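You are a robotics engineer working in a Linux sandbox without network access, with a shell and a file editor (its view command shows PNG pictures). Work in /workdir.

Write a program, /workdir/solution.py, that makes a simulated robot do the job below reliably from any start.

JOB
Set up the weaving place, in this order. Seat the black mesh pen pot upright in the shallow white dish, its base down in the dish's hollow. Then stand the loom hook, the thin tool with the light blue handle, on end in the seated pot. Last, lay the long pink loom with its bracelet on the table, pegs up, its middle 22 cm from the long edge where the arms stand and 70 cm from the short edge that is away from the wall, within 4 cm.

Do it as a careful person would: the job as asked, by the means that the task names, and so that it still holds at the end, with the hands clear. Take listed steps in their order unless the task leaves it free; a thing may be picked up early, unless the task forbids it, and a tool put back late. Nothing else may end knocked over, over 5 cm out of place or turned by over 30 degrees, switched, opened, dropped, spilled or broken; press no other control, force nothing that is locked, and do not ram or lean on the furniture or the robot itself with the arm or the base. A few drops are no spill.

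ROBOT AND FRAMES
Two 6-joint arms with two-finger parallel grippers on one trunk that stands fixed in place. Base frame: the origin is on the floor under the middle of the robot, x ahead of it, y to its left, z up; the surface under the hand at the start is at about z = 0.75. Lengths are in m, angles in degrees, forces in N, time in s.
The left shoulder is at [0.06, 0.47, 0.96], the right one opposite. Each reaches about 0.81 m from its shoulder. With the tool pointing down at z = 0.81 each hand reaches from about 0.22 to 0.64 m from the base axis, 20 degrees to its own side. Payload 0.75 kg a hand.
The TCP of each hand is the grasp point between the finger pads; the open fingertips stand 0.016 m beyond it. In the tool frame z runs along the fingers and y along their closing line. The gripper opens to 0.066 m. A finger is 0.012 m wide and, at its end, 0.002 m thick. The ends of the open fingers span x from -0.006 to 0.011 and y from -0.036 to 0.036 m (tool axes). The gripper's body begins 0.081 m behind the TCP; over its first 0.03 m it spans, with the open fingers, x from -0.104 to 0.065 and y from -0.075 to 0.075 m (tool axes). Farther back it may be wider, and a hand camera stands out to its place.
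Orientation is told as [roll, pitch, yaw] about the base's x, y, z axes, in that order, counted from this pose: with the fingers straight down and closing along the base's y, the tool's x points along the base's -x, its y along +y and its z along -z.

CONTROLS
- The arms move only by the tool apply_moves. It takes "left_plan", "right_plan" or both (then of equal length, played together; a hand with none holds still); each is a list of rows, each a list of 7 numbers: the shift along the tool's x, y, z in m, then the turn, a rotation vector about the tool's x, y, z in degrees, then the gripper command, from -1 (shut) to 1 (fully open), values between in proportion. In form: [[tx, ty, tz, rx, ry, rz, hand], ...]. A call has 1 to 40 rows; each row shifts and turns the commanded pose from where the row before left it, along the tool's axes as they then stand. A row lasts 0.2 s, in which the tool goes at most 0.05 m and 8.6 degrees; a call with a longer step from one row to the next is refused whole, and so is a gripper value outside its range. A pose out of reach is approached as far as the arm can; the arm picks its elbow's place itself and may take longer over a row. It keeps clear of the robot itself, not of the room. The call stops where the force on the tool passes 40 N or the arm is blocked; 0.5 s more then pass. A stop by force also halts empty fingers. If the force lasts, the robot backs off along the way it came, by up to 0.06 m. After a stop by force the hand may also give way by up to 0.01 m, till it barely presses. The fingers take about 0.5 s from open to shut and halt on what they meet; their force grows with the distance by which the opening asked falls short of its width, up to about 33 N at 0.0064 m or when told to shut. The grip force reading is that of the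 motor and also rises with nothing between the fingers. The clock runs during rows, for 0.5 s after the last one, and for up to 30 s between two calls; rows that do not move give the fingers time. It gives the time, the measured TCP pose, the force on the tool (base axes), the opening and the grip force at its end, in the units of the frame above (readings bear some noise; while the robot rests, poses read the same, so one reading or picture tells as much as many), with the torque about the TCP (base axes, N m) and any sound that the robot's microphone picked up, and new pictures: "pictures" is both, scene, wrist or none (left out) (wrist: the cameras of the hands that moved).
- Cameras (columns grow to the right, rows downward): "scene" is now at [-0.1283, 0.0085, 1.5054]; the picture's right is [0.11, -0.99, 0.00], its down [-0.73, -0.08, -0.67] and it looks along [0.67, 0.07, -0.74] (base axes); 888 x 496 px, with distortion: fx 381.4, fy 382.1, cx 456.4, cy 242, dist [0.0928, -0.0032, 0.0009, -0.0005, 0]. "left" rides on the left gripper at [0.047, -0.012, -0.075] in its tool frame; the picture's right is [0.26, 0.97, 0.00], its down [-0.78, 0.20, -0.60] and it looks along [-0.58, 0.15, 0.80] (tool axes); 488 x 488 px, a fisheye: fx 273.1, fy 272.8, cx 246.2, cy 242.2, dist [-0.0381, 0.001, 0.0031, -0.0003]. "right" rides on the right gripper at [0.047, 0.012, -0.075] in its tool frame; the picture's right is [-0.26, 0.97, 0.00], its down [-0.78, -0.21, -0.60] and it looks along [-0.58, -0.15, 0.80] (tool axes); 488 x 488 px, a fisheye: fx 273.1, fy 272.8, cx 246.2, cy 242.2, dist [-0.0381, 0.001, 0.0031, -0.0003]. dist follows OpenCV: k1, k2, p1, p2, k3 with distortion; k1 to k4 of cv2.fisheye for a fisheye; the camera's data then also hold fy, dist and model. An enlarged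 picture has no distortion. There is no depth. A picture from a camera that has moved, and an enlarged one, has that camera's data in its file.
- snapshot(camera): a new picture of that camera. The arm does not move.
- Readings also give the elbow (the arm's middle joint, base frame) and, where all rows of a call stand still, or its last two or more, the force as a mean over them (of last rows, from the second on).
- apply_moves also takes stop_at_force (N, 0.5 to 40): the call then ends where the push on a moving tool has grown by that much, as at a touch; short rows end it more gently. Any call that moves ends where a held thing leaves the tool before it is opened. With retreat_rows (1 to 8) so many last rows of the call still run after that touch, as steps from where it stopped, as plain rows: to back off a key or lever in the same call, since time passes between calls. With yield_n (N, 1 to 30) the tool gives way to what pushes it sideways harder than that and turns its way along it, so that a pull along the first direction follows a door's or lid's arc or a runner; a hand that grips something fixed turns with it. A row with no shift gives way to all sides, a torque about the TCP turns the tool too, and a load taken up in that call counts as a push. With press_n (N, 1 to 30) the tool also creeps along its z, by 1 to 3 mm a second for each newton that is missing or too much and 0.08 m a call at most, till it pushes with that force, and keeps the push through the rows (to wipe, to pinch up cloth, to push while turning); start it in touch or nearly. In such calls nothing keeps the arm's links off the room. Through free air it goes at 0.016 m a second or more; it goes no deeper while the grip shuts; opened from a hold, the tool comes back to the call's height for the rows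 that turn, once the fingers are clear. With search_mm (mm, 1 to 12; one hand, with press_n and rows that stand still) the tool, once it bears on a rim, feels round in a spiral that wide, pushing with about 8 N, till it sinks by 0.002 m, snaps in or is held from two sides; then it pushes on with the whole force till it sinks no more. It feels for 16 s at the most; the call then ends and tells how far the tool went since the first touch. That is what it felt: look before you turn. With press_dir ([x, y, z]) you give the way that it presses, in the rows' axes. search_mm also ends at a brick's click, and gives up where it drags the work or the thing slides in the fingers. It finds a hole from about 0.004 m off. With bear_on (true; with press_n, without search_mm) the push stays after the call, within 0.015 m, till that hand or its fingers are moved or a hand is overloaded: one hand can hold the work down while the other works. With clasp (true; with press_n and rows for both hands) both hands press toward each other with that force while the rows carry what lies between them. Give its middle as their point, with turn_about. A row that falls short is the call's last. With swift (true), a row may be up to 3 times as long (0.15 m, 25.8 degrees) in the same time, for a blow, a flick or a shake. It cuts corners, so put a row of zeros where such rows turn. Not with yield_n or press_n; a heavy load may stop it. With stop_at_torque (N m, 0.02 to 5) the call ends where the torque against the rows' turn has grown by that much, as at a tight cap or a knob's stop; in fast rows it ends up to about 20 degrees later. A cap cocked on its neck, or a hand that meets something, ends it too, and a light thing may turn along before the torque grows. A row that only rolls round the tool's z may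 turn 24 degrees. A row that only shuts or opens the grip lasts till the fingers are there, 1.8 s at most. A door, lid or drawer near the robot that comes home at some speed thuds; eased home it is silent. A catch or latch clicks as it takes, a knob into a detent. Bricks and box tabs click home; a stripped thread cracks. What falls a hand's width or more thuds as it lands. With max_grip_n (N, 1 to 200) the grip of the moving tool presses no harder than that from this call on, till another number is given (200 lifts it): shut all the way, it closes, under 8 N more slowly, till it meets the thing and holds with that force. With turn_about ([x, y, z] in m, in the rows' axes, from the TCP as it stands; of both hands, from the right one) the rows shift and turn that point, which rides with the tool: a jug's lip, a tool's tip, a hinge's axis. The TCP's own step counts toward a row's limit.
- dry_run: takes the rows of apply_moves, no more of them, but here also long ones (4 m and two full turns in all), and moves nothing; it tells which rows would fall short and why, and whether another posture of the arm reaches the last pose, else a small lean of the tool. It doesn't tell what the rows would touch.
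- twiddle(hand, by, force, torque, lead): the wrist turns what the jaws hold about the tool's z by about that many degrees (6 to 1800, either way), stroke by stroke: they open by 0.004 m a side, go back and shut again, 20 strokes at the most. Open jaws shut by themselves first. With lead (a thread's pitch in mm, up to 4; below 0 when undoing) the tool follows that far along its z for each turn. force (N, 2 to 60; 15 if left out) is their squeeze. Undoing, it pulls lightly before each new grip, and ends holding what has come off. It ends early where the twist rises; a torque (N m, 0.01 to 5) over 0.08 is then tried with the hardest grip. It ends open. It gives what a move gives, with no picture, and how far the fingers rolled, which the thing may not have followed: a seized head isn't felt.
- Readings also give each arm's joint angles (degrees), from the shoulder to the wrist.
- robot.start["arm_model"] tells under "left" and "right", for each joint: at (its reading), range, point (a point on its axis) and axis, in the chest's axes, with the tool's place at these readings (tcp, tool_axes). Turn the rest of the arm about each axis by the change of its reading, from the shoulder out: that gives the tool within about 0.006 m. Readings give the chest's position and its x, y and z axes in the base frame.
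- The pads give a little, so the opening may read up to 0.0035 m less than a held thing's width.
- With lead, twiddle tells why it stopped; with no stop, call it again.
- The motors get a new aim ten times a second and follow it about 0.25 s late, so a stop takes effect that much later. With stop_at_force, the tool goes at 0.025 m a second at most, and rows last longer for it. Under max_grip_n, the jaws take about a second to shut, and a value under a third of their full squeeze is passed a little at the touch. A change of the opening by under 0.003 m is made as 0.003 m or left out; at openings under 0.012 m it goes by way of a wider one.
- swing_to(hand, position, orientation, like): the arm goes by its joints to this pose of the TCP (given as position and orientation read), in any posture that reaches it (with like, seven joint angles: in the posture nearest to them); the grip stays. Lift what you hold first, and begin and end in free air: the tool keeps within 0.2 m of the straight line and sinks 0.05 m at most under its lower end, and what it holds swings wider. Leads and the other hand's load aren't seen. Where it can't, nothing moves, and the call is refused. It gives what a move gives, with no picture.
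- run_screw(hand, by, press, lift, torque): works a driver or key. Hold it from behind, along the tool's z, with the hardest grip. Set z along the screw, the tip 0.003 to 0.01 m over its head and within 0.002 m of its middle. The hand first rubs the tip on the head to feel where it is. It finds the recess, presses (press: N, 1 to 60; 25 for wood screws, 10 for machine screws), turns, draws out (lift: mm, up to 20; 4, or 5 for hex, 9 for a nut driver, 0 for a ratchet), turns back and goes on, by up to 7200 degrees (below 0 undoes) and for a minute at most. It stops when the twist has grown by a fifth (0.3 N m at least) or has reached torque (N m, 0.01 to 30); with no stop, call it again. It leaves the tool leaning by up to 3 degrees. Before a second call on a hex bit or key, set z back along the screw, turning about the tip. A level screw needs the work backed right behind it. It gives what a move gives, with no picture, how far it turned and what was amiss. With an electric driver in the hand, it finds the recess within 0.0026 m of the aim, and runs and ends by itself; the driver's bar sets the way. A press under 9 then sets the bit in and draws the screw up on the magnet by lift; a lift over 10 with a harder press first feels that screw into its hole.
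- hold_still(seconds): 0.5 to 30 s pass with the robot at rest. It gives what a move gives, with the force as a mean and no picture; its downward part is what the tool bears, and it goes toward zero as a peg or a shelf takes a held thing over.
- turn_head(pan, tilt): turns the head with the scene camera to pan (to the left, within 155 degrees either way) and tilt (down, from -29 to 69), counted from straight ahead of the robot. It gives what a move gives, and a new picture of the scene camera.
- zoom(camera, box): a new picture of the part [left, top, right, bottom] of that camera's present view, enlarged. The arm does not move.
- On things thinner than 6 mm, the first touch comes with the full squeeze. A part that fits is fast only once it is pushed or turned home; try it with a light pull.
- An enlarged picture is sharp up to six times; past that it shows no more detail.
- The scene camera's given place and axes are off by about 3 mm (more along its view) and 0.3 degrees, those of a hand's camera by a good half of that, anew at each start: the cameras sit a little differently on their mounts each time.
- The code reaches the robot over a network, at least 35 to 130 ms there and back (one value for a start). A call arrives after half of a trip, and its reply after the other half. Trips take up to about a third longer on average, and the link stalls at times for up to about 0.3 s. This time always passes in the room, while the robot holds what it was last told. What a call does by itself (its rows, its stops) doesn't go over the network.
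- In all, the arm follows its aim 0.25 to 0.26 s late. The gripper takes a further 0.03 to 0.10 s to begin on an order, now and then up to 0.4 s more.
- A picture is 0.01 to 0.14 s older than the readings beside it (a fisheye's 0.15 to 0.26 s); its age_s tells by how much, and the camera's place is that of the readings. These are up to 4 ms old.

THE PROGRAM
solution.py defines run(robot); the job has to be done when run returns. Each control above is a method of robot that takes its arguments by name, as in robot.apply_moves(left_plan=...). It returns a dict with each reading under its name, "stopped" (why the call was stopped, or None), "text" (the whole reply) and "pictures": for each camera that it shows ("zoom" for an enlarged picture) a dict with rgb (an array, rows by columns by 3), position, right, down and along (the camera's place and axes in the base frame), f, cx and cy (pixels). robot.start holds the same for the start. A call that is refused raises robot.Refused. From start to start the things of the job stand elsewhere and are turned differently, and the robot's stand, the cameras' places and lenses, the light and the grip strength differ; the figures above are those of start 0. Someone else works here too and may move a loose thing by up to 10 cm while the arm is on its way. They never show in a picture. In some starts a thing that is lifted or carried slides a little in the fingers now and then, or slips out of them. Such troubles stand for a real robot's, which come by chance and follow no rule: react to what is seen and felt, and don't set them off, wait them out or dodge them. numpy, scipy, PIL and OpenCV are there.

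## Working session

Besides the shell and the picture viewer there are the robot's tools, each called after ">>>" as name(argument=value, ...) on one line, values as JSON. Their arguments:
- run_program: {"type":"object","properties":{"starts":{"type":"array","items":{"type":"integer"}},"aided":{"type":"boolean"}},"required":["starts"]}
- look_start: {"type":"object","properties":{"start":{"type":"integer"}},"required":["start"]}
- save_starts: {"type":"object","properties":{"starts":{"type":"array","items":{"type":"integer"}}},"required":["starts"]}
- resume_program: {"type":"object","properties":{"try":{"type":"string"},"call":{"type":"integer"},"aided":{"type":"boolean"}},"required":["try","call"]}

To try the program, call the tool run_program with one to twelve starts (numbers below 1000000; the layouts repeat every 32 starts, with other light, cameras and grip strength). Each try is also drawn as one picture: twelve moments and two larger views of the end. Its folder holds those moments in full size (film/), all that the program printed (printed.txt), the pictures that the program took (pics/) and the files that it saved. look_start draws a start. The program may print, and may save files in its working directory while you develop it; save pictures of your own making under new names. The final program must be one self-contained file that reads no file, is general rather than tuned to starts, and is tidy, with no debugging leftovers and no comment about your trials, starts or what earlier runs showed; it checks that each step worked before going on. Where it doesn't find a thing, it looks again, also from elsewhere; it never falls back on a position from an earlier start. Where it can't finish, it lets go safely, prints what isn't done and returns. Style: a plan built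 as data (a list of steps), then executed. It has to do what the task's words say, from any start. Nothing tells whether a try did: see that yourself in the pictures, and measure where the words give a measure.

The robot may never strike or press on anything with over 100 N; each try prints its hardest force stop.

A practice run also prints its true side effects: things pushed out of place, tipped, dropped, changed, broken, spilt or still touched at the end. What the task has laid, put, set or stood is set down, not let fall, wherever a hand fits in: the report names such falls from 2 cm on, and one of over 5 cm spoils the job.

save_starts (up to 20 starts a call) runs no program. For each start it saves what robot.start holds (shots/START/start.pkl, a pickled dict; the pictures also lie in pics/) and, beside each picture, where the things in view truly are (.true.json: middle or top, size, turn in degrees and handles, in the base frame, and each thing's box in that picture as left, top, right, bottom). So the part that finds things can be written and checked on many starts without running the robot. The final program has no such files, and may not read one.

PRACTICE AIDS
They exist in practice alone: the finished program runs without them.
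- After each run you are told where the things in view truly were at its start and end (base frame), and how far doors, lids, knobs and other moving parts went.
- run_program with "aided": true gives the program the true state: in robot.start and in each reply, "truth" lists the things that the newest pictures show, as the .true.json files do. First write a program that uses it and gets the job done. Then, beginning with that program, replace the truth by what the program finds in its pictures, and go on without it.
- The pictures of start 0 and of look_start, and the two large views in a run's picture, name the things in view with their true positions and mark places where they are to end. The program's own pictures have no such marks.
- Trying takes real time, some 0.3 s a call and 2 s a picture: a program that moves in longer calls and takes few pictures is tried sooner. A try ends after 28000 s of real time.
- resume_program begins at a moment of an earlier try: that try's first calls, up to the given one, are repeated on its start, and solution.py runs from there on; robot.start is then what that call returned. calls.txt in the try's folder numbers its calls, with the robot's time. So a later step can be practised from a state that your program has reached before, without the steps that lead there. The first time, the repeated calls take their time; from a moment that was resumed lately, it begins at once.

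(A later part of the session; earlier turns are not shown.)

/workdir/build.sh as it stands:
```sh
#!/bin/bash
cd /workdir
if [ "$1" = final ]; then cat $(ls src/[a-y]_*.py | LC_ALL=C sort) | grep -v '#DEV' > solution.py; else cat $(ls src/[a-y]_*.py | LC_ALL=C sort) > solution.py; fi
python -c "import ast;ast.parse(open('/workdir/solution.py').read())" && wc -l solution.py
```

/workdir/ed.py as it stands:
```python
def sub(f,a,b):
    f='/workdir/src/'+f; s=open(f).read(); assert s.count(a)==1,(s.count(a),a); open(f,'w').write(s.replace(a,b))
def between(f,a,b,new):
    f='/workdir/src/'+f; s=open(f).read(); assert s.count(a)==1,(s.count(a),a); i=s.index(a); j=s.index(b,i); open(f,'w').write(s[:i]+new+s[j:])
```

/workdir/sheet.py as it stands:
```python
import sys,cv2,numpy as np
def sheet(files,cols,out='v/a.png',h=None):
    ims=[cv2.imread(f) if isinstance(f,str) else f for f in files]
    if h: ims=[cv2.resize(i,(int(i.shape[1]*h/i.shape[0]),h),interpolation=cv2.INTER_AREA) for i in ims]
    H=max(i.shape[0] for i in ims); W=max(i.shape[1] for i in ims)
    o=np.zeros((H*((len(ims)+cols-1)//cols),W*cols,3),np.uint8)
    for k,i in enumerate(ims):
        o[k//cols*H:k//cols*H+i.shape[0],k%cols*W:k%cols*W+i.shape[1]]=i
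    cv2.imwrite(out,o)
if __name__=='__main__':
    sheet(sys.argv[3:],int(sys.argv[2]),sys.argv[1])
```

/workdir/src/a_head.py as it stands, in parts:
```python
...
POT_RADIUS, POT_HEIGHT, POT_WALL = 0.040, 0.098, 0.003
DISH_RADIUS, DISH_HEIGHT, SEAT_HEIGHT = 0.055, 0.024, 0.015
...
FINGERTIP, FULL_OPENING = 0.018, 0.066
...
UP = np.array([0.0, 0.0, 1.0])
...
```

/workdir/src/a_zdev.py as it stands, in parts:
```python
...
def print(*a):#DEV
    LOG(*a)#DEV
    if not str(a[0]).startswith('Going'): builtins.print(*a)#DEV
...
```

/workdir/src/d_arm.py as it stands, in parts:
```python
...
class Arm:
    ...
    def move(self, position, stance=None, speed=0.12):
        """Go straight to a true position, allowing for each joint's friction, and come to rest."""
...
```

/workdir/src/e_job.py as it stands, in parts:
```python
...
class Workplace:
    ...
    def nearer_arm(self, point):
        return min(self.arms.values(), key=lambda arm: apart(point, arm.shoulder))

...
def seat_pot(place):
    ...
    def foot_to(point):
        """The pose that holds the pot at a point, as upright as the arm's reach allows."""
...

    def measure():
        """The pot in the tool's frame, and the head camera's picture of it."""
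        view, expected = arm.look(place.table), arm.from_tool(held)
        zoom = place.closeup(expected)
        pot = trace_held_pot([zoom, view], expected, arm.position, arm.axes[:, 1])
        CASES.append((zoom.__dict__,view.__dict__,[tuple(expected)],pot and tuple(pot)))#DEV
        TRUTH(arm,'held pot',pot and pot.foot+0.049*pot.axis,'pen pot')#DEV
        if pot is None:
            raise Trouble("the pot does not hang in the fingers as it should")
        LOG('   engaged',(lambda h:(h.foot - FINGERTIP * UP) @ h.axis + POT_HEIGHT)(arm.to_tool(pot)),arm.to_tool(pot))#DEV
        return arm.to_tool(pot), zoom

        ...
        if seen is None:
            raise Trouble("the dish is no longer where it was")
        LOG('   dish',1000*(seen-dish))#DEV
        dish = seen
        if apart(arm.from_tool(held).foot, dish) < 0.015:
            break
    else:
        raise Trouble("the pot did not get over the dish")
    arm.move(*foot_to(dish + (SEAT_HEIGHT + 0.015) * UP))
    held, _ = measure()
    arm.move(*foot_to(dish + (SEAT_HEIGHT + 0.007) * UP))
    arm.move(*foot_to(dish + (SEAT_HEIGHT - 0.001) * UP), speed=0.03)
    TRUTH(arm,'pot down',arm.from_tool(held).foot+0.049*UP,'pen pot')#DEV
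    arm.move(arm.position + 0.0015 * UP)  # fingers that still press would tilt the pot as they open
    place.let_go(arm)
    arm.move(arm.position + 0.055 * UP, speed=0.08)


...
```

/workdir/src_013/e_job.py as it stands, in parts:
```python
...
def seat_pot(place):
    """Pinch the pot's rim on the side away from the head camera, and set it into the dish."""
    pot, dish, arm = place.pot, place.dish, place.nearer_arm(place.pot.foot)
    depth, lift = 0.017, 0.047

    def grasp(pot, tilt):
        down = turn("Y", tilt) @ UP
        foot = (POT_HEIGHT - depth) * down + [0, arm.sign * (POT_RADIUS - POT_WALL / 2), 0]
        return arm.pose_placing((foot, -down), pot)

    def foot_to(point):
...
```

>>> run_program(starts=[124,125,126,127,128,129,130,131,1006,1017,1018,1029], aided=false)

```text
start 124: the program ran to its end; ended at 214 s after 146 calls; force stops 0; side effects: none; picture: runs/021_start124/film.png
truly, at the start (base frame, m): pen pot middle [0.474, 0.15, 0.799], turned 81.0 degrees; dish top [0.31, 0.025, 0.758], turned -90.0 degrees; loom hook middle [0.294, -0.355, 0.756], turned 90.0 degrees; pot top [0.474, 0.15, 0.754], turned 81.0 degrees; pink peg loom middle [0.32, -0.118, 0.765], turned -27.0 degrees; craft table top [0.53, -0.19, 0.75], turned -90.0 degrees; starburst bracelet middle [0.32, -0.12, 0.774], turned -27.0 degrees; letter bead middle [0.354, -0.211, 0.761], turned -65.0 degrees; letter bead middle [0.348, -0.215, 0.761], turned 116.0 degrees; letter bead middle [0.364, -0.21, 0.762], turned -169.0 degrees; letter bead middle [0.372, -0.208, 0.762], turned 10.0 degrees; letter bead middle [0.358, -0.218, 0.761], turned -2.0 degrees; letter bead middle [0.35, -0.223, 0.761], turned -83.0 degrees; letter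 bead middle [0.366, -0.218, 0.762], turned -61.0 degrees; letter bead middle [0.359, -0.224, 0.762], turned 0.0 degrees; count key middle [0.384, 0.148, 0.78], slid to -0.0 (shut 0.0, open 0.002)
truly, at the end (base frame, m): pen pot middle [0.31, 0.025, 0.814], turned 50.0 degrees; dish top [0.31, 0.025, 0.758], turned -91.0 degrees; loom hook middle [0.305, 0.029, 0.827], turned -38.0 degrees; pot top [0.312, 0.024, 0.769], turned 50.0 degrees; pink peg loom middle [0.468, -0.042, 0.765], turned -39.0 degrees; craft table top [0.53, -0.19, 0.75], turned -90.0 degrees; pencil middle [0.28, -0.53, 0.753], turned 180.0 degrees; felt dauber middle [0.415, -0.49, 0.782], turned -90.0 degrees; bead bowl middle [0.335, 0.36, 0.773], turned -90.0 degrees; clay pendant middle [0.338, -0.524, 0.753], turned -30.0 degrees; blue lid middle [0.485, 0.385, 0.813], turned -90.0 degrees; bead scale middle [0.4, 0.535, 0.759], turned 90.0 degrees; clay pendant middle [0.32, -0.604, 0.753], turned -130.0 degrees; gel pot lid middle [0.325, -0.675, 0.775], turned 90.0 degrees; tub of blue beads middle [0.485, 0.385, 0.783], turned -90.0 degrees; red lid middle [0.49, 0.3, 0.813], turned -90.0 degrees
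truly, parts that move: count key slides from 0 (shut) to 2 (open) mm: -0 at the start, -0 to -0 on the way, -0 at the end; clear key slides from 0 (shut) to 2 (open) mm: -0 at the start, -0 to -0 on the way, -0 at the end
Going to seat the pen pot in the dish.
Going to stand the loom hook in the pot.
Trouble: the hook is no longer where it was
Going to stand the loom hook in the pot.
Going to lay the loom in its place.

start 125: the program ran to its end; ended at 181 s after 127 calls; force stops 0; side effects: none; picture: runs/021_start125/film.png
truly, at the start (base frame, m): pen pot middle [0.575, 0.002, 0.799], turned -147.0 degrees; dish top [0.36, 0.025, 0.758], turned -90.0 degrees; loom hook middle [0.34, -0.352, 0.756], turned -90.0 degrees; pink peg loom middle [0.37, -0.118, 0.765], turned -27.0 degrees; craft table top [0.58, -0.19, 0.75], turned -90.0 degrees; letter bead middle [0.403, -0.23, 0.762], turned -88.0 degrees; letter bead middle [0.398, -0.215, 0.761], turned 116.0 degrees; letter bead middle [0.409, -0.224, 0.762], turned 0.0 degrees; loom band middle [0.407, -0.25, 0.761], turned -86.0 degrees; loom band middle [0.421, -0.256, 0.764], turned -101.0 degrees; loom band middle [0.423, -0.253, 0.765], turned -106.0 degrees; loom band middle [0.41, -0.251, 0.76], turned -88.0 degrees; letter bead middle [0.414, -0.21, 0.762], turned -169.0 degrees; loom band middle [0.414, -0.25, 0.761], turned -93.0 degrees; loom band middle [0.413, -0.26, 0.761], turned -88.0 degrees; letter bead middle [0.425, -0.231, 0.761], turned -140.0 degrees
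truly, at the end (base frame, m): pen pot middle [0.361, 0.026, 0.814], turned -118.0 degrees; dish top [0.361, 0.026, 0.758], turned -90.0 degrees; loom hook middle [0.359, 0.032, 0.828], turned -49.0 degrees; pot top [0.363, 0.027, 0.769], turned -118.0 degrees; pink peg loom middle [0.514, -0.037, 0.765], turned -36.0 degrees; craft table top [0.58, -0.19, 0.75], turned -90.0 degrees; pencil middle [0.33, -0.53, 0.753], turned 180.0 degrees; clay pendant middle [0.388, -0.524, 0.753], turned -30.0 degrees; bead bowl middle [0.385, 0.36, 0.773], turned -90.0 degrees; felt dauber middle [0.465, -0.49, 0.782], turned -90.0 degrees; clay pendant middle [0.37, -0.604, 0.753], turned -130.0 degrees; bead scale middle [0.45, 0.535, 0.759], turned 90.0 degrees; gel pot lid middle [0.375, -0.675, 0.775], turned 90.0 degrees; blue lid middle [0.535, 0.385, 0.813], turned -90.0 degrees; pot of glazing gel middle [0.375, -0.675, 0.763], turned 90.0 degrees; tub of blue beads middle [0.535, 0.385, 0.783], turned -90.0 degrees
truly, parts that move: ink pad lid turns from 0 (shut) to 180 (open) degrees: 180 at the start, 180 to 180 on the way, 180 at the end; count key slides from 0 (shut) to 2 (open) mm: -0 at the start, -0 to -0 on the way, -0 at the end; clear key slides from 0 (shut) to 2 (open) mm: -0 at the start, -0 to -0 on the way, -0 at the end
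Going to seat the pen pot in the dish.
Going to stand the loom hook in the pot.
Going to lay the loom in its place.

start 126: the program ran to its end; ended at 390 s after 257 calls; force stops 0; side effects: dish was pushed out of place; dish is still touched; picture: runs/021_start126/film.png
truly, at the start (base frame, m): pen pot middle [0.595, 0.081, 0.799], turned -15.0 degrees; dish top [0.36, 0.025, 0.758], turned -90.0 degrees; loom hook middle [0.34, -0.352, 0.756], turned -90.0 degrees; pink peg loom middle [0.37, -0.118, 0.765], turned -27.0 degrees; craft table top [0.58, -0.19, 0.75], turned -90.0 degrees; count key middle [0.434, 0.148, 0.78], slid to -0.0 (shut 0.0, open 0.002); clear key middle [0.436, 0.18, 0.78], slid to -0.0 (shut 0.0, open 0.002); rubber band middle [0.328, 0.124, 0.751]; rubber band middle [0.326, 0.147, 0.751]; rubber band middle [0.354, 0.124, 0.751]; rubber band middle [0.353, 0.145, 0.751]; rubber band middle [0.325, 0.102, 0.751]; rubber band middle [0.328, 0.171, 0.751]; band counter middle [0.42, 0.16, 0.764], turned 90.0 degrees; rubber band middle [0.354, 0.102, 0.751]; rubber band middle [0.353, 0.169, 0.751]
truly, at the end (base frame, m): pen pot middle [0.6, 0.085, 0.799], turned -15.0 degrees; dish top [0.182, 0.023, 0.071], turned -100.0 degrees; loom hook middle [0.34, -0.352, 0.756], turned -90.0 degrees; pot top [0.6, 0.085, 0.754], turned -15.0 degrees; pink peg loom middle [0.323, -0.162, 0.765], turned -15.0 degrees; craft table top [0.58, -0.19, 0.75], turned -90.0 degrees; pencil middle [0.33, -0.53, 0.753], turned 180.0 degrees; clay pendant middle [0.388, -0.524, 0.753], turned -30.0 degrees; bead bowl middle [0.385, 0.36, 0.773], turned -90.0 degrees; felt dauber middle [0.465, -0.49, 0.782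], turned -90.0 degrees; clay pendant middle [0.37, -0.604, 0.753], turned -130.0 degrees; bead scale middle [0.45, 0.535, 0.759], turned 90.0 degrees; blue lid middle [0.535, 0.385, 0.813], turned -90.0 degrees; gel pot lid middle [0.375, -0.675, 0.775], turned 90.0 degrees; letter bead middle [0.426, -0.31, 0.755], turned -147.0 degrees; pot of glazing gel middle [0.375, -0.675, 0.763], turned 90.0 degrees
truly, parts that move: count key slides from 0 (shut) to 2 (open) mm: -0 at the start, -0 to -0 on the way, -0 at the end; clear key slides from 0 (shut) to 2 (open) mm: -0 at the start, -0 to -0 on the way, -0 at the end; ink pad lid turns from 0 (shut) to 180 (open) degrees: 180 at the start, 180 to 180 on the way, 180 at the end; bead box lid turns from 0 (shut) to 186 (open) degrees: 186 at the start, 186 to 186 on the way, 186 at the end
Going to seat the pen pot in the dish.
Trouble: the dish is no longer where it was
Trouble: the dish is not to be seen
Trouble: the dish is not to be seen
Trouble: the dish is not to be seen
Trouble: the dish is not to be seen
Trouble: the dish is not to be seen
Trouble: the dish is not to be seen
Trouble: the dish is not to be seen
Trouble: the dish is not to be seen
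Trouble: the dish is not to be seen
Trouble: the dish is not to be seen
Trouble: the dish is not to be seen
Trouble: the dish is not to be seen
Not done: seat the pen pot in the dish.
Not done: stand the loom hook in the pot.
Not done: lay the loom in its place.

start 127: the program ran to its end; ended at 176 s after 128 calls; force stops 0; side effects: none; picture: runs/021_start127/film.png
truly, at the start (base frame, m): pen pot middle [0.54, 0.003, 0.799], turned 90.0 degrees; dish top [0.36, 0.025, 0.758], turned -90.0 degrees; loom hook middle [0.34, -0.352, 0.756], turned -90.0 degrees; pot top [0.54, 0.003, 0.754], turned 90.0 degrees; pink peg loom middle [0.37, -0.118, 0.765], turned -27.0 degrees; craft table top [0.58, -0.19, 0.75], turned -90.0 degrees; bead scale middle [0.45, 0.535, 0.759], turned 90.0 degrees; bead scale tare button middle [0.536, 0.59, 0.769], slid to -0.0 (shut 0.0, open 0.002); starburst bracelet middle [0.37, -0.12, 0.774], turned -27.0 degrees; dial middle [0.66, 0.59, 0.798], turned to 0.0 degrees (shut 0.0, open 355.0); blue lid middle [0.535, 0.385, 0.813], turned -90.0 degrees; kitchen timer middle [0.66, 0.59, 0.767], turned 90.0 degrees; bead bowl middle [0.385, 0.36, 0.773], turned -90.0 degrees; tub of blue beads middle [0.535, 0.385, 0.783], turned -90.0 degrees; clear bead box middle [0.475, -0.295, 0.76], turned -80.0 degrees; bead dish middle [0.36, 0.025, 0.762], turned -90.0 degrees
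truly, at the end (base frame, m): pen pot middle [0.362, 0.024, 0.814], turned 60.0 degrees; dish top [0.362, 0.024, 0.758], turned -92.0 degrees; loom hook middle [0.355, 0.023, 0.828], turned -12.0 degrees; pot top [0.362, 0.024, 0.769], turned 60.0 degrees; pink peg loom middle [0.518, -0.041, 0.765], turned -39.0 degrees; craft table top [0.58, -0.19, 0.75], turned -90.0 degrees; pencil middle [0.33, -0.53, 0.753], turned 180.0 degrees; clay pendant middle [0.388, -0.524, 0.753], turned -30.0 degrees; bead bowl middle [0.385, 0.36, 0.773], turned -90.0 degrees; felt dauber middle [0.465, -0.49, 0.782], turned -90.0 degrees; clay pendant middle [0.37, -0.604, 0.753], turned -130.0 degrees; bead scale middle [0.45, 0.535, 0.759], turned 90.0 degrees; gel pot lid middle [0.375, -0.675, 0.775], turned 90.0 degrees; blue lid middle [0.535, 0.385, 0.813], turned -90.0 degrees; pot of glazing gel middle [0.375, -0.675, 0.763], turned 90.0 degrees; tub of blue beads middle [0.535, 0.385, 0.783], turned -90.0 degrees
truly, parts that move: bead scale tare button slides from 0 (shut) to 2 (open) mm: -0 at the start, -0 to -0 on the way, -0 at the end; dial turns from 0 (shut) to 355 (open) degrees: 0 at the start, 0 to 0 on the way, 0 at the end; count key slides from 0 (shut) to 2 (open) mm: -0 at the start, -0 to -0 on the way, -0 at the end; clear key slides from 0 (shut) to 2 (open) mm: -0 at the start, -0 to -0 on the way, -0 at the end; ink pad lid turns from 0 (shut) to 180 (open) degrees: 180 at the start, 180 to 180 on the way, 180 at the end
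Going to seat the pen pot in the dish.
Going to stand the loom hook in the pot.
Going to lay the loom in its place.

start 128: the program ran to its end; ended at 237 s after 156 calls; force stops 0; side effects: none; picture: runs/021_start128/film.png
truly, at the start (base frame, m): pen pot middle [0.542, -0.006, 0.799], turned -21.0 degrees; dish top [0.36, 0.025, 0.758], turned -90.0 degrees; loom hook middle [0.328, -0.369, 0.756], turned -74.0 degrees; pot top [0.542, -0.006, 0.754], turned -21.0 degrees; pink peg loom middle [0.37, -0.118, 0.765], turned -27.0 degrees; craft table top [0.58, -0.19, 0.75], turned -90.0 degrees; count key middle [0.434, 0.148, 0.78], slid to -0.0 (shut 0.0, open 0.002); rubber band middle [0.328, 0.124, 0.751]; rubber band middle [0.325, 0.102, 0.751]; rubber band middle [0.354, 0.124, 0.751]; rubber band middle [0.354, 0.102, 0.751]; rubber band middle [0.326, 0.147, 0.751]; clear key middle [0.436, 0.18, 0.78], slid to -0.0 (shut 0.0, open 0.002); rubber band middle [0.353, 0.146, 0.751]; band counter middle [0.42, 0.16, 0.764], turned 90.0 degrees; rubber band middle [0.328, 0.171, 0.751]
truly, at the end (base frame, m): pen pot middle [0.361, 0.025, 0.814], turned -3.0 degrees; dish top [0.361, 0.025, 0.758], turned -91.0 degrees; loom hook middle [0.354, 0.026, 0.828], turned 2.0 degrees; pot top [0.362, 0.025, 0.769], turned -3.0 degrees; pink peg loom middle [0.518, -0.043, 0.765], turned -39.0 degrees; craft table top [0.58, -0.19, 0.75], turned -90.0 degrees; pencil middle [0.33, -0.53, 0.753], turned 180.0 degrees; clay pendant middle [0.388, -0.524, 0.753], turned -30.0 degrees; bead bowl middle [0.385, 0.36, 0.773], turned -90.0 degrees; felt dauber middle [0.465, -0.49, 0.782], turned -90.0 degrees; clay pendant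 middle [0.37, -0.604, 0.753], turned -130.0 degrees; bead scale middle [0.45, 0.535, 0.759], turned 90.0 degrees; gel pot lid middle [0.375, -0.675, 0.775], turned 90.0 degrees; blue lid middle [0.535, 0.385, 0.813], turned -90.0 degrees; pot of glazing gel middle [0.375, -0.675, 0.763], turned 90.0 degrees; tub of blue beads middle [0.535, 0.385, 0.783], turned -90.0 degrees
truly, parts that move: count key slides from 0 (shut) to 2 (open) mm: -0 at the start, -0 to -0 on the way, -0 at the end; clear key slides from 0 (shut) to 2 (open) mm: -0 at the start, -0 to -0 on the way, -0 at the end; ink pad lid turns from 0 (shut) to 180 (open) degrees: 180 at the start, 180 to 180 on the way, 180 at the end
Going to seat the pen pot in the dish.
Going to stand the loom hook in the pot.
Trouble: the right arm stopped: stopped in row 8 (right hand): the held thing left the tool; the commanded pose is now the measured one
Going to stand the loom hook in the pot.
Going to lay the loom in its place.

start 129: the program ran to its end; ended at 176 s after 126 calls; force stops 0; side effects: none; picture: runs/021_start129/film.png
truly, at the start (base frame, m): pen pot middle [0.522, 0.166, 0.799], turned 99.0 degrees; dish top [0.36, 0.025, 0.758], turned -90.0 degrees; loom hook middle [0.367, -0.431, 0.756], turned -176.0 degrees; pot top [0.522, 0.166, 0.754], turned 99.0 degrees; pink peg loom middle [0.37, -0.118, 0.765], turned -27.0 degrees; craft table top [0.58, -0.19, 0.75], turned -90.0 degrees; clear key middle [0.436, 0.18, 0.78], slid to -0.0 (shut 0.0, open 0.002); count key middle [0.434, 0.148, 0.78], slid to -0.0 (shut 0.0, open 0.002); band counter middle [0.42, 0.16, 0.764], turned 90.0 degrees; rubber band middle [0.353, 0.169, 0.751]; rubber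 band middle [0.351, 0.195, 0.751]; rubber band middle [0.382, 0.213, 0.751]; rubber band middle [0.353, 0.146, 0.751]; rubber band middle [0.353, 0.22, 0.751]; rubber band middle [0.408, 0.212, 0.751]; rubber band middle [0.328, 0.171, 0.751]
truly, at the end (base frame, m): pen pot middle [0.359, 0.026, 0.814], turned 79.0 degrees; dish top [0.359, 0.026, 0.758], turned -89.0 degrees; loom hook middle [0.355, 0.029, 0.827], turned -45.0 degrees; pot top [0.359, 0.026, 0.769], turned 79.0 degrees; pink peg loom middle [0.515, -0.039, 0.765], turned -41.0 degrees; craft table top [0.58, -0.19, 0.75], turned -90.0 degrees; pencil middle [0.33, -0.53, 0.753], turned 180.0 degrees; clay pendant middle [0.388, -0.524, 0.753], turned -30.0 degrees; bead bowl middle [0.385, 0.36, 0.773], turned -90.0 degrees; felt dauber middle [0.465, -0.49, 0.782], turned -90.0 degrees; clay pendant middle [0.37, -0.604, 0.753], turned -130.0 degrees; bead scale middle [0.45, 0.535, 0.759], turned 90.0 degrees; gel pot lid middle [0.375, -0.675, 0.775], turned 90.0 degrees; blue lid middle [0.535, 0.385, 0.813], turned -90.0 degrees; pot of glazing gel middle [0.375, -0.675, 0.763], turned 90.0 degrees; tub of blue beads middle [0.535, 0.385, 0.783], turned -90.0 degrees
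truly, parts that move: clear key slides from 0 (shut) to 2 (open) mm: -0 at the start, -0 to -0 on the way, -0 at the end; count key slides from 0 (shut) to 2 (open) mm: -0 at the start, -0 to -0 on the way, -0 at the end
Going to seat the pen pot in the dish.
Going to stand the loom hook in the pot.
Going to lay the loom in its place.

start 130: the program ran to its end; ended at 176 s after 127 calls; force stops 0; side effects: none; picture: runs/021_start130/film.png
truly, at the start (base frame, m): pen pot middle [0.532, -0.079, 0.799], turned 99.0 degrees; dish top [0.36, 0.025, 0.758], turned -90.0 degrees; loom hook middle [0.34, -0.352, 0.756], turned -90.0 degrees; pink peg loom middle [0.37, -0.118, 0.765], turned -27.0 degrees; craft table top [0.58, -0.19, 0.75], turned -90.0 degrees; bead dish middle [0.36, 0.025, 0.762], turned -90.0 degrees; rubber band middle [0.354, 0.102, 0.751]; rubber band middle [0.325, 0.102, 0.751]; count key middle [0.434, 0.148, 0.78], slid to -0.0 (shut 0.0, open 0.002); rubber band middle [0.354, 0.124, 0.751]; rubber band middle [0.328, 0.124, 0.751]; starburst bracelet middle [0.37, -0.12, 0.774], turned -27.0 degrees; rubber band middle [0.353, 0.145, 0.751]; rubber band middle [0.326, 0.147, 0.751]; band counter middle [0.42, 0.16, 0.764], turned 90.0 degrees; clear key middle [0.436, 0.18, 0.78], slid to -0.0 (shut 0.0, open 0.002)
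truly, at the end (base frame, m): pen pot middle [0.361, 0.025, 0.814], turned 126.0 degrees; dish top [0.361, 0.025, 0.758], turned -90.0 degrees; loom hook middle [0.359, 0.032, 0.828], turned -51.0 degrees; pot top [0.361, 0.024, 0.769], turned 126.0 degrees; pink peg loom middle [0.517, -0.037, 0.765], turned -35.0 degrees; craft table top [0.58, -0.19, 0.75], turned -90.0 degrees; pencil middle [0.33, -0.53, 0.753], turned 180.0 degrees; clay pendant middle [0.388, -0.524, 0.753], turned -30.0 degrees; bead bowl middle [0.385, 0.36, 0.773], turned -90.0 degrees; felt dauber middle [0.465, -0.49, 0.782], turned -90.0 degrees; clay pendant middle [0.37, -0.604, 0.753], turned -130.0 degrees; bead scale middle [0.45, 0.535, 0.759], turned 90.0 degrees; gel pot lid middle [0.375, -0.675, 0.775], turned 90.0 degrees; blue lid middle [0.535, 0.385, 0.813], turned -90.0 degrees; pot of glazing gel middle [0.375, -0.675, 0.763], turned 90.0 degrees; tub of blue beads middle [0.535, 0.385, 0.783], turned -90.0 degrees
truly, parts that move: count key slides from 0 (shut) to 2 (open) mm: -0 at the start, -0 to -0 on the way, -0 at the end; clear key slides from 0 (shut) to 2 (open) mm: -0 at the start, -0 to -0 on the way, -0 at the end
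Going to seat the pen pot in the dish.
Going to stand the loom hook in the pot.
Going to lay the loom in its place.

start 131: the program ran to its end; ended at 202 s after 142 calls; force stops 0; side effects: none; picture: runs/021_start131/film.png
truly, at the start (base frame, m): pen pot middle [0.535, -0.03, 0.799], turned 56.0 degrees; dish top [0.36, 0.025, 0.758], turned -90.0 degrees; loom hook middle [0.336, -0.358, 0.756], turned 107.0 degrees; pink peg loom middle [0.37, -0.118, 0.765], turned -27.0 degrees; craft table top [0.58, -0.19, 0.75], turned -90.0 degrees; count key middle [0.434, 0.148, 0.78], slid to -0.0 (shut 0.0, open 0.002); rubber band middle [0.325, 0.102, 0.751]; rubber band middle [0.354, 0.102, 0.751]; rubber band middle [0.328, 0.124, 0.751]; rubber band middle [0.354, 0.124, 0.751]; rubber band middle [0.326, 0.147, 0.751]; rubber band middle [0.353, 0.145, 0.751]; clear key middle [0.436, 0.18, 0.78], slid to -0.0 (shut 0.0, open 0.002); bead dish middle [0.36, 0.025, 0.762], turned -90.0 degrees; band counter middle [0.42, 0.16, 0.764], turned 90.0 degrees; rubber band middle [0.353, 0.169, 0.751]
truly, at the end (base frame, m): pen pot middle [0.361, 0.025, 0.814], turned 44.0 degrees; dish top [0.361, 0.025, 0.758], turned -90.0 degrees; loom hook middle [0.359, 0.029, 0.828], turned -53.0 degrees; pot top [0.361, 0.025, 0.769], turned 44.0 degrees; pink peg loom middle [0.52, -0.044, 0.765], turned -38.0 degrees; craft table top [0.58, -0.19, 0.75], turned -90.0 degrees; pencil middle [0.33, -0.53, 0.753], turned 180.0 degrees; clay pendant middle [0.388, -0.524, 0.753], turned -30.0 degrees; bead bowl middle [0.385, 0.36, 0.773], turned -90.0 degrees; felt dauber middle [0.465, -0.49, 0.782], turned -90.0 degrees; clay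 pendant middle [0.37, -0.604, 0.753], turned -130.0 degrees; bead scale middle [0.45, 0.535, 0.759], turned 90.0 degrees; gel pot lid middle [0.375, -0.675, 0.775], turned 90.0 degrees; blue lid middle [0.535, 0.385, 0.813], turned -90.0 degrees; pot of glazing gel middle [0.375, -0.675, 0.763], turned 90.0 degrees; tub of blue beads middle [0.535, 0.385, 0.783], turned -90.0 degrees
truly, parts that move: count key slides from 0 (shut) to 2 (open) mm: -0 at the start, -0 to -0 on the way, -0 at the end; clear key slides from 0 (shut) to 2 (open) mm: -0 at the start, -0 to -0 on the way, -0 at the end; ink pad lid turns from 0 (shut) to 180 (open) degrees: 180 at the start, 180 to 180 on the way, 180 at the end
Going to seat the pen pot in the dish.
Trouble: the pot is no longer where it was
Going to seat the pen pot in the dish.
Going to stand the loom hook in the pot.
Going to lay the loom in its place.

start 1006: the program ran to its end; ended at 177 s after 126 calls; force stops 0; side effects: none; picture: runs/021_start1006/film.png
truly, at the start (base frame, m): pen pot middle [0.485, -0.086, 0.799], turned 40.0 degrees; dish top [0.31, 0.025, 0.758], turned -90.0 degrees; loom hook middle [0.271, -0.356, 0.756], turned -97.0 degrees; pot top [0.485, -0.086, 0.754], turned 40.0 degrees; pink peg loom middle [0.32, -0.118, 0.765], turned -27.0 degrees; craft table top [0.53, -0.19, 0.75], turned -90.0 degrees; loom band middle [0.371, -0.256, 0.764], turned -101.0 degrees; loom band middle [0.363, -0.26, 0.761], turned -88.0 degrees; loom band middle [0.357, -0.25, 0.761], turned -86.0 degrees; loom band middle [0.364, -0.25, 0.761], turned -93.0 degrees; letter bead middle [0.367, -0.311, 0.755], turned 54.0 degrees; loom band middle [0.367, -0.285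, 0.753], turned -80.0 degrees; loom band middle [0.375, -0.292, 0.754], turned -81.0 degrees; letter bead middle [0.38, -0.329, 0.755], turned 137.0 degrees; loom band middle [0.394, -0.25, 0.758], turned -80.0 degrees; loom band middle [0.396, -0.246, 0.757], turned -81.0 degrees
truly, at the end (base frame, m): pen pot middle [0.31, 0.025, 0.814], turned 60.0 degrees; dish top [0.31, 0.025, 0.758], turned -90.0 degrees; loom hook middle [0.309, 0.032, 0.828], turned -50.0 degrees; pot top [0.31, 0.025, 0.769], turned 60.0 degrees; pink peg loom middle [0.469, -0.04, 0.765], turned -40.0 degrees; craft table top [0.53, -0.19, 0.75], turned -90.0 degrees; pencil middle [0.28, -0.53, 0.753], turned 180.0 degrees; felt dauber middle [0.415, -0.49, 0.782], turned -90.0 degrees; clay pendant middle [0.338, -0.524, 0.753], turned -30.0 degrees; bead bowl middle [0.335, 0.36, 0.773], turned -90.0 degrees; bead scale middle [0.4, 0.535, 0.759], turned 90.0 degrees; blue lid middle [0.485, 0.385, 0.813], turned -90.0 degrees; clay pendant middle [0.32, -0.604, 0.753], turned -130.0 degrees; gel pot lid middle [0.325, -0.675, 0.775], turned 90.0 degrees; tub of blue beads middle [0.485, 0.385, 0.783], turned -90.0 degrees; loom band middle [0.375, -0.292, 0.754], turned -81.0 degrees
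truly, parts that move: ink pad lid turns from 0 (shut) to 180 (open) degrees: 180 at the start, 180 to 180 on the way, 180 at the end; bead box lid turns from 0 (shut) to 186 (open) degrees: 186 at the start, 186 to 186 on the way, 186 at the end; count key slides from 0 (shut) to 2 (open) mm: -0 at the start, -0 to -0 on the way, -0 at the end; clear key slides from 0 (shut) to 2 (open) mm: -0 at the start, -0 to -0 on the way, -0 at the end; press lever turns from 0 (shut) to 62 (open) degrees: -0 at the start, -0 to -0 on the way, -0 at the end
Going to seat the pen pot in the dish.
Going to stand the loom hook in the pot.
Going to lay the loom in its place.

start 1017: the program ran to its end; ended at 174 s after 124 calls; force stops 0; side effects: none; picture: runs/021_start1017/film.png
truly, at the start (base frame, m): pen pot middle [0.656, 0.089, 0.799], turned 170.0 degrees; dish top [0.41, 0.025, 0.758], turned -90.0 degrees; loom hook middle [0.39, -0.352, 0.756], turned -90.0 degrees; pink peg loom middle [0.42, -0.118, 0.765], turned -27.0 degrees; craft table top [0.63, -0.19, 0.75], turned -90.0 degrees; starburst bracelet middle [0.42, -0.12, 0.774], turned -27.0 degrees; clear bead box middle [0.525, -0.295, 0.76], turned -80.0 degrees; bead scale middle [0.5, 0.535, 0.759], turned 90.0 degrees; bead dish middle [0.41, 0.025, 0.762], turned -90.0 degrees; dial middle [0.71, 0.59, 0.798], turned to 0.0 degrees (shut 0.0, open 355.0); rubber band middle [0.375, 0.102, 0.751]; rubber band middle [0.404, 0.102, 0.751]; bead box lid middle [0.664, -0.27, 0.759], turned to 186.0 degrees (shut 0.0, open 186.0); kitchen timer middle [0.71, 0.59, 0.767], turned 90.0 degrees; rubber band middle [0.378, 0.124, 0.751]; rubber band middle [0.404, 0.124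, 0.751]
truly, at the end (base frame, m): pen pot middle [0.411, 0.025, 0.814], turned 161.0 degrees; dish top [0.412, 0.025, 0.758], turned -90.0 degrees; loom hook middle [0.405, 0.021, 0.828], turned -3.0 degrees; pot top [0.412, 0.025, 0.769], turned 161.0 degrees; pink peg loom middle [0.567, -0.043, 0.765], turned -41.0 degrees; craft table top [0.63, -0.19, 0.75], turned -90.0 degrees; pencil middle [0.38, -0.53, 0.753], turned 180.0 degrees; bead bowl middle [0.435, 0.36, 0.773], turned -90.0 degrees; clay pendant middle [0.438, -0.524, 0.753], turned -30.0 degrees; clay pendant middle [0.42, -0.604, 0.753], turned -130.0 degrees; felt dauber middle [0.515, -0.49, 0.782], turned -90.0 degrees; bead scale middle [0.5, 0.535, 0.759], turned 90.0 degrees; gel pot lid middle [0.425, -0.675, 0.775], turned 90.0 degrees; pot of glazing gel middle [0.425, -0.675, 0.763], turned 90.0 degrees; blue lid middle [0.585, 0.385, 0.813], turned -90.0 degrees; rubber band middle [0.377, 0.217, 0.751]
truly, parts that move: dial turns from 0 (shut) to 355 (open) degrees: 0 at the start, 0 to 0 on the way, 0 at the end; bead box lid turns from 0 (shut) to 186 (open) degrees: 186 at the start, 186 to 186 on the way, 186 at the end; clear key slides from 0 (shut) to 2 (open) mm: -0 at the start, -0 to -0 on the way, -0 at the end; count key slides from 0 (shut) to 2 (open) mm: -0 at the start, -0 to -0 on the way, -0 at the end; ink pad lid turns from 0 (shut) to 180 (open) degrees: 180 at the start, 180 to 180 on the way, 180 at the end
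Going to seat the pen pot in the dish.
Going to stand the loom hook in the pot.
Going to lay the loom in its place.

start 1018: the program ran to its end; ended at 177 s after 126 calls; force stops 0; side effects: none; picture: runs/021_start1018/film.png
truly, at the start (base frame, m): pen pot middle [0.594, -0.091, 0.799], turned -50.0 degrees; dish top [0.41, 0.025, 0.758], turned -90.0 degrees; loom hook middle [0.373, -0.368, 0.756], turned -96.0 degrees; pot top [0.594, -0.091, 0.754], turned -50.0 degrees; pink peg loom middle [0.42, -0.118, 0.765], turned -27.0 degrees; craft table top [0.63, -0.19, 0.75], turned -90.0 degrees; rubber band middle [0.375, 0.102, 0.751]; rubber band middle [0.378, 0.124, 0.751]; rubber band middle [0.404, 0.102, 0.751]; bead dish middle [0.41, 0.025, 0.762], turned -90.0 degrees; rubber band middle [0.376, 0.147, 0.751]; rubber band middle [0.404, 0.124, 0.751]; rubber band middle [0.403, 0.145, 0.751]; rubber band middle [0.378, 0.171, 0.751]; count key middle [0.484, 0.148, 0.78], slid to -0.0 (shut 0.0, open 0.002); rubber band middle [0.403, 0.169, 0.751]
truly, at the end (base frame, m): pen pot middle [0.411, 0.025, 0.814], turned -27.0 degrees; dish top [0.411, 0.025, 0.758], turned -90.0 degrees; loom hook middle [0.411, 0.031, 0.828], turned -63.0 degrees; pot top [0.41, 0.025, 0.769], turned -27.0 degrees; pink peg loom middle [0.568, -0.037, 0.765], turned -39.0 degrees; craft table top [0.63, -0.19, 0.75], turned -90.0 degrees; pencil middle [0.38, -0.53, 0.753], turned 180.0 degrees; clay pendant middle [0.438, -0.525, 0.753], turned -30.0 degrees; bead bowl middle [0.435, 0.36, 0.773], turned -90.0 degrees; clay pendant middle [0.42, -0.604, 0.753], turned -130.0 degrees; felt dauber middle [0.515, -0.49, 0.782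], turned -90.0 degrees; bead scale middle [0.5, 0.535, 0.759], turned 90.0 degrees; gel pot lid middle [0.425, -0.675, 0.775], turned 90.0 degrees; pot of glazing gel middle [0.425, -0.675, 0.763], turned 90.0 degrees; blue lid middle [0.585, 0.385, 0.813], turned -90.0 degrees; rubber band middle [0.377, 0.217, 0.751]
truly, parts that move: count key slides from 0 (shut) to 2 (open) mm: -0 at the start, -0 to -0 on the way, -0 at the end; clear key slides from 0 (shut) to 2 (open) mm: -0 at the start, -0 to -0 on the way, -0 at the end
Going to seat the pen pot in the dish.
Going to stand the loom hook in the pot.
Going to lay the loom in its place.

start 1029: the program ran to its end; ended at 208 s after 144 calls; force stops 0; side effects: none; picture: runs/021_start1029/film.png
truly, at the start (base frame, m): pen pot middle [0.512, 0.043, 0.799], turned 87.0 degrees; dish top [0.36, -0.025, 0.758], turned -90.0 degrees; loom hook middle [0.34, -0.402, 0.756], turned -90.0 degrees; pot top [0.512, 0.043, 0.754], turned 87.0 degrees; pink peg loom middle [0.37, -0.168, 0.765], turned -27.0 degrees; craft table top [0.58, -0.24, 0.75], turned -90.0 degrees; count key middle [0.434, 0.098, 0.78], slid to -0.0 (shut 0.0, open 0.002); clear key middle [0.436, 0.13, 0.78], slid to -0.0 (shut 0.0, open 0.002); band counter middle [0.42, 0.11, 0.764], turned 90.0 degrees; rubber band middle [0.354, 0.074, 0.751]; rubber band middle [0.328, 0.074, 0.751]; rubber band middle [0.353, 0.095, 0.751]; rubber band middle [0.326, 0.097, 0.751]; rubber band middle [0.354, 0.052, 0.751]; rubber band middle [0.325, 0.052, 0.751]; rubber band middle [0.353, 0.119, 0.751]
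truly, at the end (base frame, m): pen pot middle [0.361, -0.024, 0.814], turned 111.0 degrees; dish top [0.361, -0.024, 0.758], turned -90.0 degrees; loom hook middle [0.354, -0.031, 0.827], turned 14.0 degrees; pot top [0.365, -0.022, 0.769], turned 111.0 degrees; pink peg loom middle [0.515, -0.089, 0.765], turned -35.0 degrees; craft table top [0.58, -0.24, 0.75], turned -90.0 degrees; pencil middle [0.33, -0.58, 0.753], turned 180.0 degrees; clay pendant middle [0.388, -0.574, 0.753], turned -30.0 degrees; bead scale middle [0.45, 0.485, 0.759], turned 90.0 degrees; felt dauber middle [0.465, -0.54, 0.782], turned -90.0 degrees; bead bowl middle [0.385, 0.31, 0.773], turned -90.0 degrees; clay pendant middle [0.37, -0.654, 0.753], turned -130.0 degrees; loom band middle [0.423, -0.303, 0.765], turned -106.0 degrees; loom band middle [0.414, -0.3, 0.761], turned -93.0 degrees; letter bead middle [0.402, -0.288, 0.762], turned 97.0 degrees; loom band middle [0.42, -0.302, 0.757], turned -82.0 degrees
truly, parts that move: count key slides from 0 (shut) to 2 (open) mm: -0 at the start, -0 to -0 on the way, -0 at the end; clear key slides from 0 (shut) to 2 (open) mm: -0 at the start, -0 to -0 on the way, -0 at the end; ink pad lid turns from 0 (shut) to 180 (open) degrees: 180 at the start, 180 to 180 on the way, 180 at the end; bead scale tare button slides from 0 (shut) to 2 (open) mm: -0 at the start, -0 to -0 on the way, -0 at the end
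Going to seat the pen pot in the dish.
Trouble: the pot is no longer where it was
Going to seat the pen pot in the dish.
Going to stand the loom hook in the pot.
Going to lay the loom in its place.
```

```bash
cd /workdir && head -50 runs/021_start126/calls.txt | tr '\n' ';'; echo; ls runs/021_start126/film | tr '\n' ' '; ls runs/021_start126/pics/*.png | head -26 | xargs -n1 basename | tr '\n' ' '; python - <<'E'
from sheet import sheet
import glob,os
fs=[f for f in sorted(glob.glob('/workdir/runs/021_start126/pics/*.png')) if 18<int(os.path.basename(f)[:3])<36]
print([os.path.basename(f) for f in fs])
sheet(fs,3,h=360)
E
```

```text
1 1.8 s swing_to;2 3.7 s swing_to;3 5.0 s turn_head;4 6.0 s hold_still;5 6.1 s snapshot;6 6.1 s zoom;7 6.2 s zoom;8 6.3 s zoom;9 6.3 s zoom;10 7.9 s zoom;11 15.3 s apply_moves;12 16.1 s apply_moves;13 18.7 s apply_moves;14 19.4 s apply_moves;15 20.1 s zoom;16 22.4 s apply_moves;17 23.1 s apply_moves;18 23.8 s zoom;19 25.6 s apply_moves;20 27.2 s apply_moves;21 28.5 s apply_moves;22 30.1 s apply_moves;23 32.0 s apply_moves;24 32.9 s apply_moves;25 33.4 s zoom;26 35.9 s apply_moves;27 39.9 s apply_moves;28 40.6 s apply_moves;29 41.3 s zoom;30 42.6 s zoom;31 46.6 s apply_moves;32 48.2 s apply_moves;33 49.8 s apply_moves;34 52.3 s apply_moves;35 54.2 s swing_to;36 55.0 s swing_to;37 56.1 s turn_head;38 57.2 s hold_still;39 57.2 s snapshot;40 57.3 s zoom;41 57.4 s zoom;42 57.4 s zoom;43 57.5 s zoom;44 62.0 s apply_moves;45 62.8 s apply_moves;46 65.5 s swing_to;47 69.9 s apply_moves;48 70.7 s apply_moves;49 73.1 s swing_to;50 77.5 s apply_moves;
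00_0s.png 01_36s.png 02_63s.png 03_90s.png 04_128s.png 05_168s.png 06_210s.png 07_253s.png 08_309s.png 09_336s.png 10_365s.png 11_390s.png 000_left.png 000_right.png 000_scene.png 003_scene.png 005_scene.png 006_zoom.png 007_zoom.png 008_zoom.png 009_zoom.png 010_zoom.png 013_left.png 015_left.png 016_zoom.png 019_left.png 020_zoom.png 027_left.png 028_zoom.png 032_left.png 033_zoom.png 035_zoom.png 044_scene.png 046_scene.png 047_zoom.png 048_zoom.png 049_zoom.png 050_zoom.png ['019_left.png', '020_zoom.png', '027_left.png', '028_zoom.png', '032_left.png', '033_zoom.png', '035_zoom.png']
```

View /workdir/v/a.png

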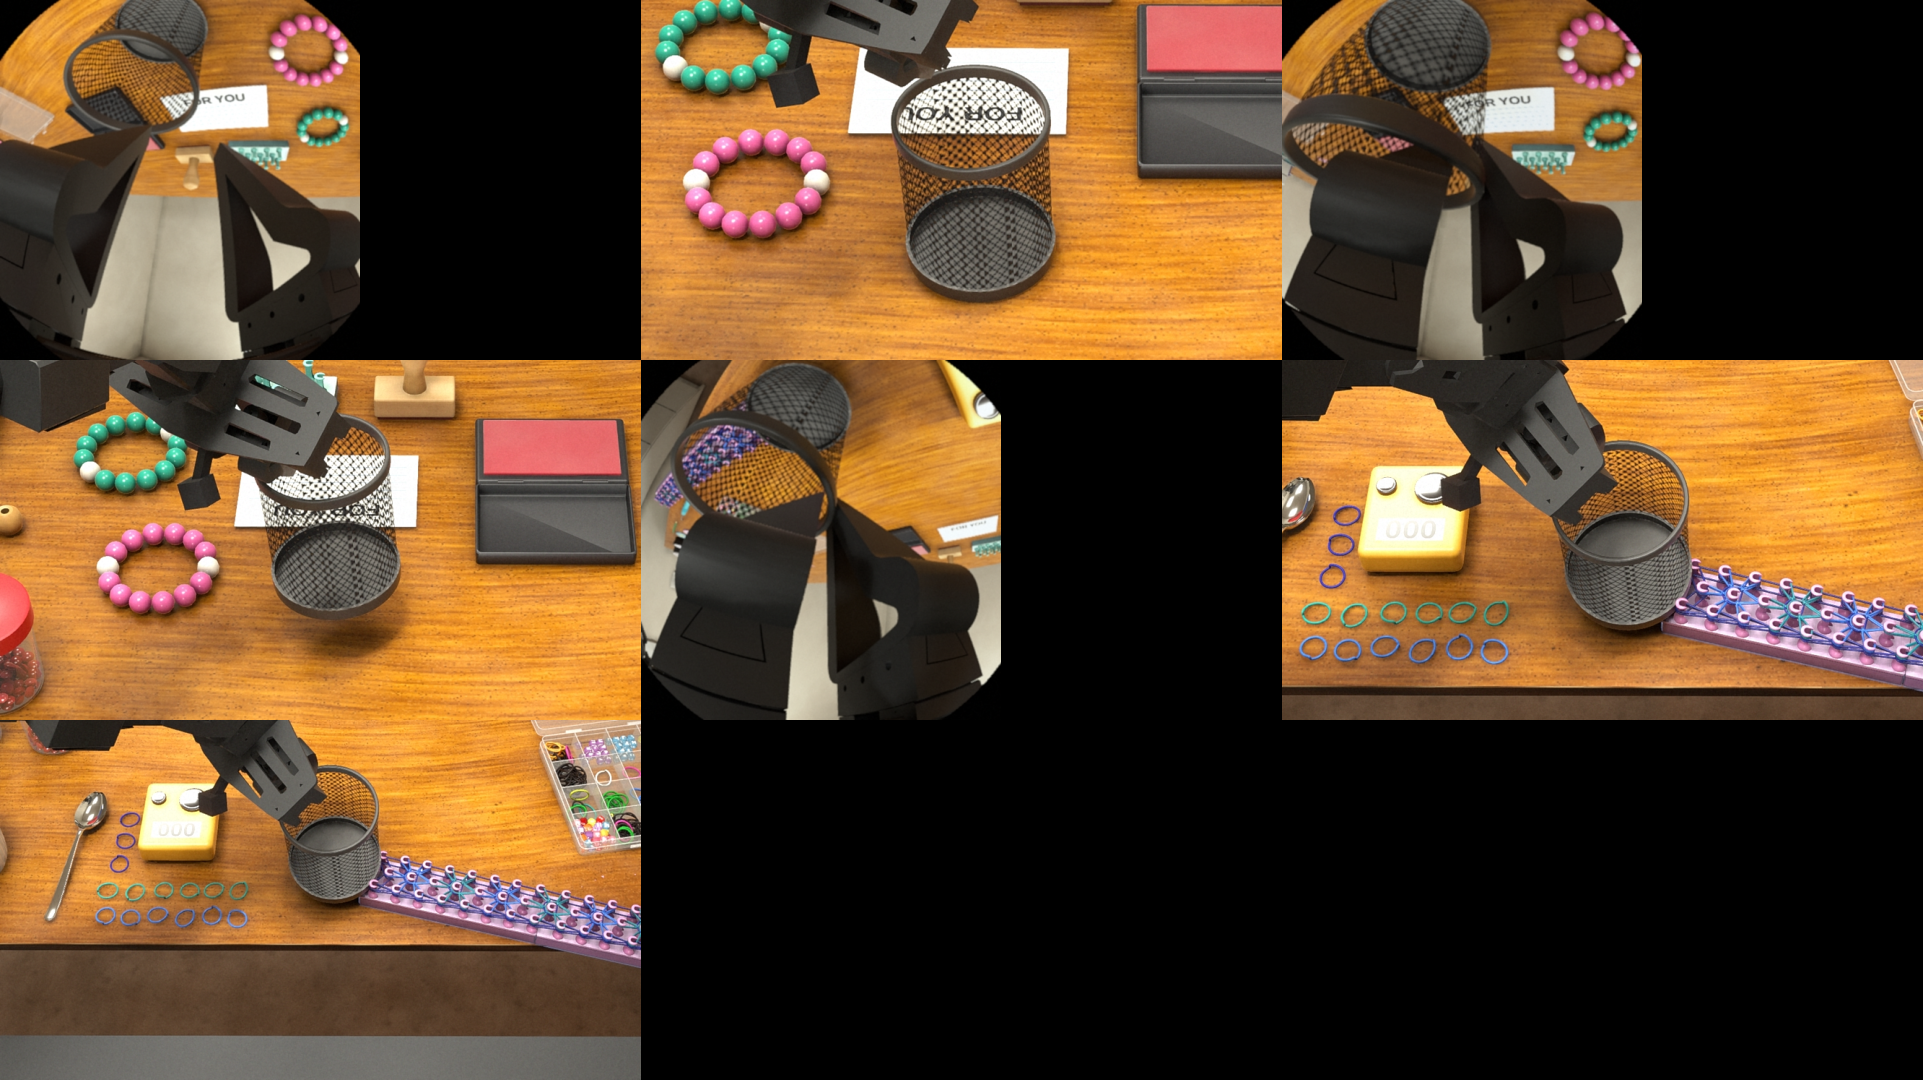

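```bash
cd /workdir && grep -n "def seat_pot" -A85 src/e_job.py | grep -n "lift\|DEV" | cut -c1-200
```

```text
3:116-    pot, dish, arm, lift = place.pot, place.dish, place.nearer_arm(place.pot.foot), 0.047
31:144-        CASES.append((zoom.__dict__,view.__dict__,[tuple(expected)],pot and tuple(pot)))#DEV
32:145-        TRUTH(arm,'held pot',pot and pot.foot+0.049*pot.axis,'pen pot')#DEV
35:148-        LOG('   engaged',(lambda h:(h.foot - FINGERTIP * UP) @ h.axis + POT_HEIGHT)(arm.to_tool(pot)),arm.to_tool(pot))#DEV
42:155-    arm.move(*foot_to(pot.foot + lift * UP), speed=0.05)
44:157-    arm.way_back = [foot_to(pot.foot), foot_to(pot.foot + lift * UP)]
47:160-        arm.move(*foot_to(dish + lift * UP), speed=0.08)
54:167-        LOG('   dish',1000*(seen-dish))#DEV
64:177-    TRUTH(arm,'pot down',arm.from_tool(held).foot+0.049*UP,'pen pot')#DEV
```

```bash
cd /workdir && python - <<'E'
from ed import *
sub('e_job.py','pot, dish, arm, lift = place.pot, place.dish, place.nearer_arm(place.pot.foot), 0.047','pot, dish, arm = place.pot, place.dish, place.nearer_arm(place.pot.foot)')
sub('e_job.py','''    def measure():
        """The pot in the tool's frame''','''    def foot_over(point):
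        """The pose in which the pot clears the loom and the dish even if it slides down to the fingertips."""
        depth = POT_HEIGHT + (held.foot - FINGERTIP * UP) @ held.axis
        return foot_to(point + (0.052 + max(depth, 0)) * UP)

    def measure():
        """The pot in the tool's frame''')
sub('e_job.py','arm.move(*foot_to(pot.foot + lift * UP), speed=0.05)','arm.move(*foot_over(pot.foot), speed=0.05)')
sub('e_job.py','[foot_to(pot.foot), foot_to(pot.foot + lift * UP)]','[foot_to(pot.foot), foot_over(pot.foot)]')
sub('e_job.py','''        arm.move(*foot_to(dish + lift * UP), speed=0.08)
        held, zoom = measure()
''','''        arm.move(*foot_over(dish), speed=0.08)
        held, zoom = measure()
        arm.way_back = [foot_to(pot.foot), foot_over(pot.foot)]
''')
sub('e_job.py','''    arm.move(*foot_to(dish + (SEAT_HEIGHT + 0.015) * UP))
''','''    seat = dish + SEAT_HEIGHT * UP
    arm.way_back = [foot_to(seat)]
    arm.move(*foot_to(seat + 0.015 * UP), speed=0.08)
''')
sub('e_job.py','foot_to(dish + (SEAT_HEIGHT + 0.007) * UP)','foot_to(seat + 0.007 * UP)')
sub('e_job.py','foot_to(dish + (SEAT_HEIGHT - 0.001) * UP)','foot_to(seat - 0.001 * UP)')
E
./build.sh; cat summ.py | head -40
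```

```text
1233 solution.py
import sys,glob,re,numpy as np
for d in sorted(glob.glob(f'runs/{sys.argv[1]}_*'),key=lambda d:int(d.split('start')[1])):
    L=open(d+'/log.txt').read().split('\n')
    tilt=[re.search(r'tilt (\d+)',l).group(1) for l in L if 'TRUTH pot ' in l]
    seat=[l for l in L if 'seated?' in l][-1].split('?')[1]
    sc=[max(map(float,re.search(r'trace_pot \[(.*?)\]',l).group(1).split())) for l in L if 'trace_pot' in l]
    un=sum('look' in l and 'False' in l for l in L)
    cov=[l.split()[2] for l in L if 'standing cover' in l]
    dish=[max(map(float,re.findall(r'\(([\d.]+)\)',l) or [0])) for l in L if 'dish fits' in l]
    print(d[5:],'tilt',','.join(tilt),'seat',re.sub(r'\s+',' ',seat),'minpot',sorted(s for s in sc if s>0.2)[:2],'junk',max([s for s in sc if s<=0.2] or [0]),'unm',un,'cover',cov[-2:],'dish',min(dish),'T',sum('Trouble' in l for l in L))
```

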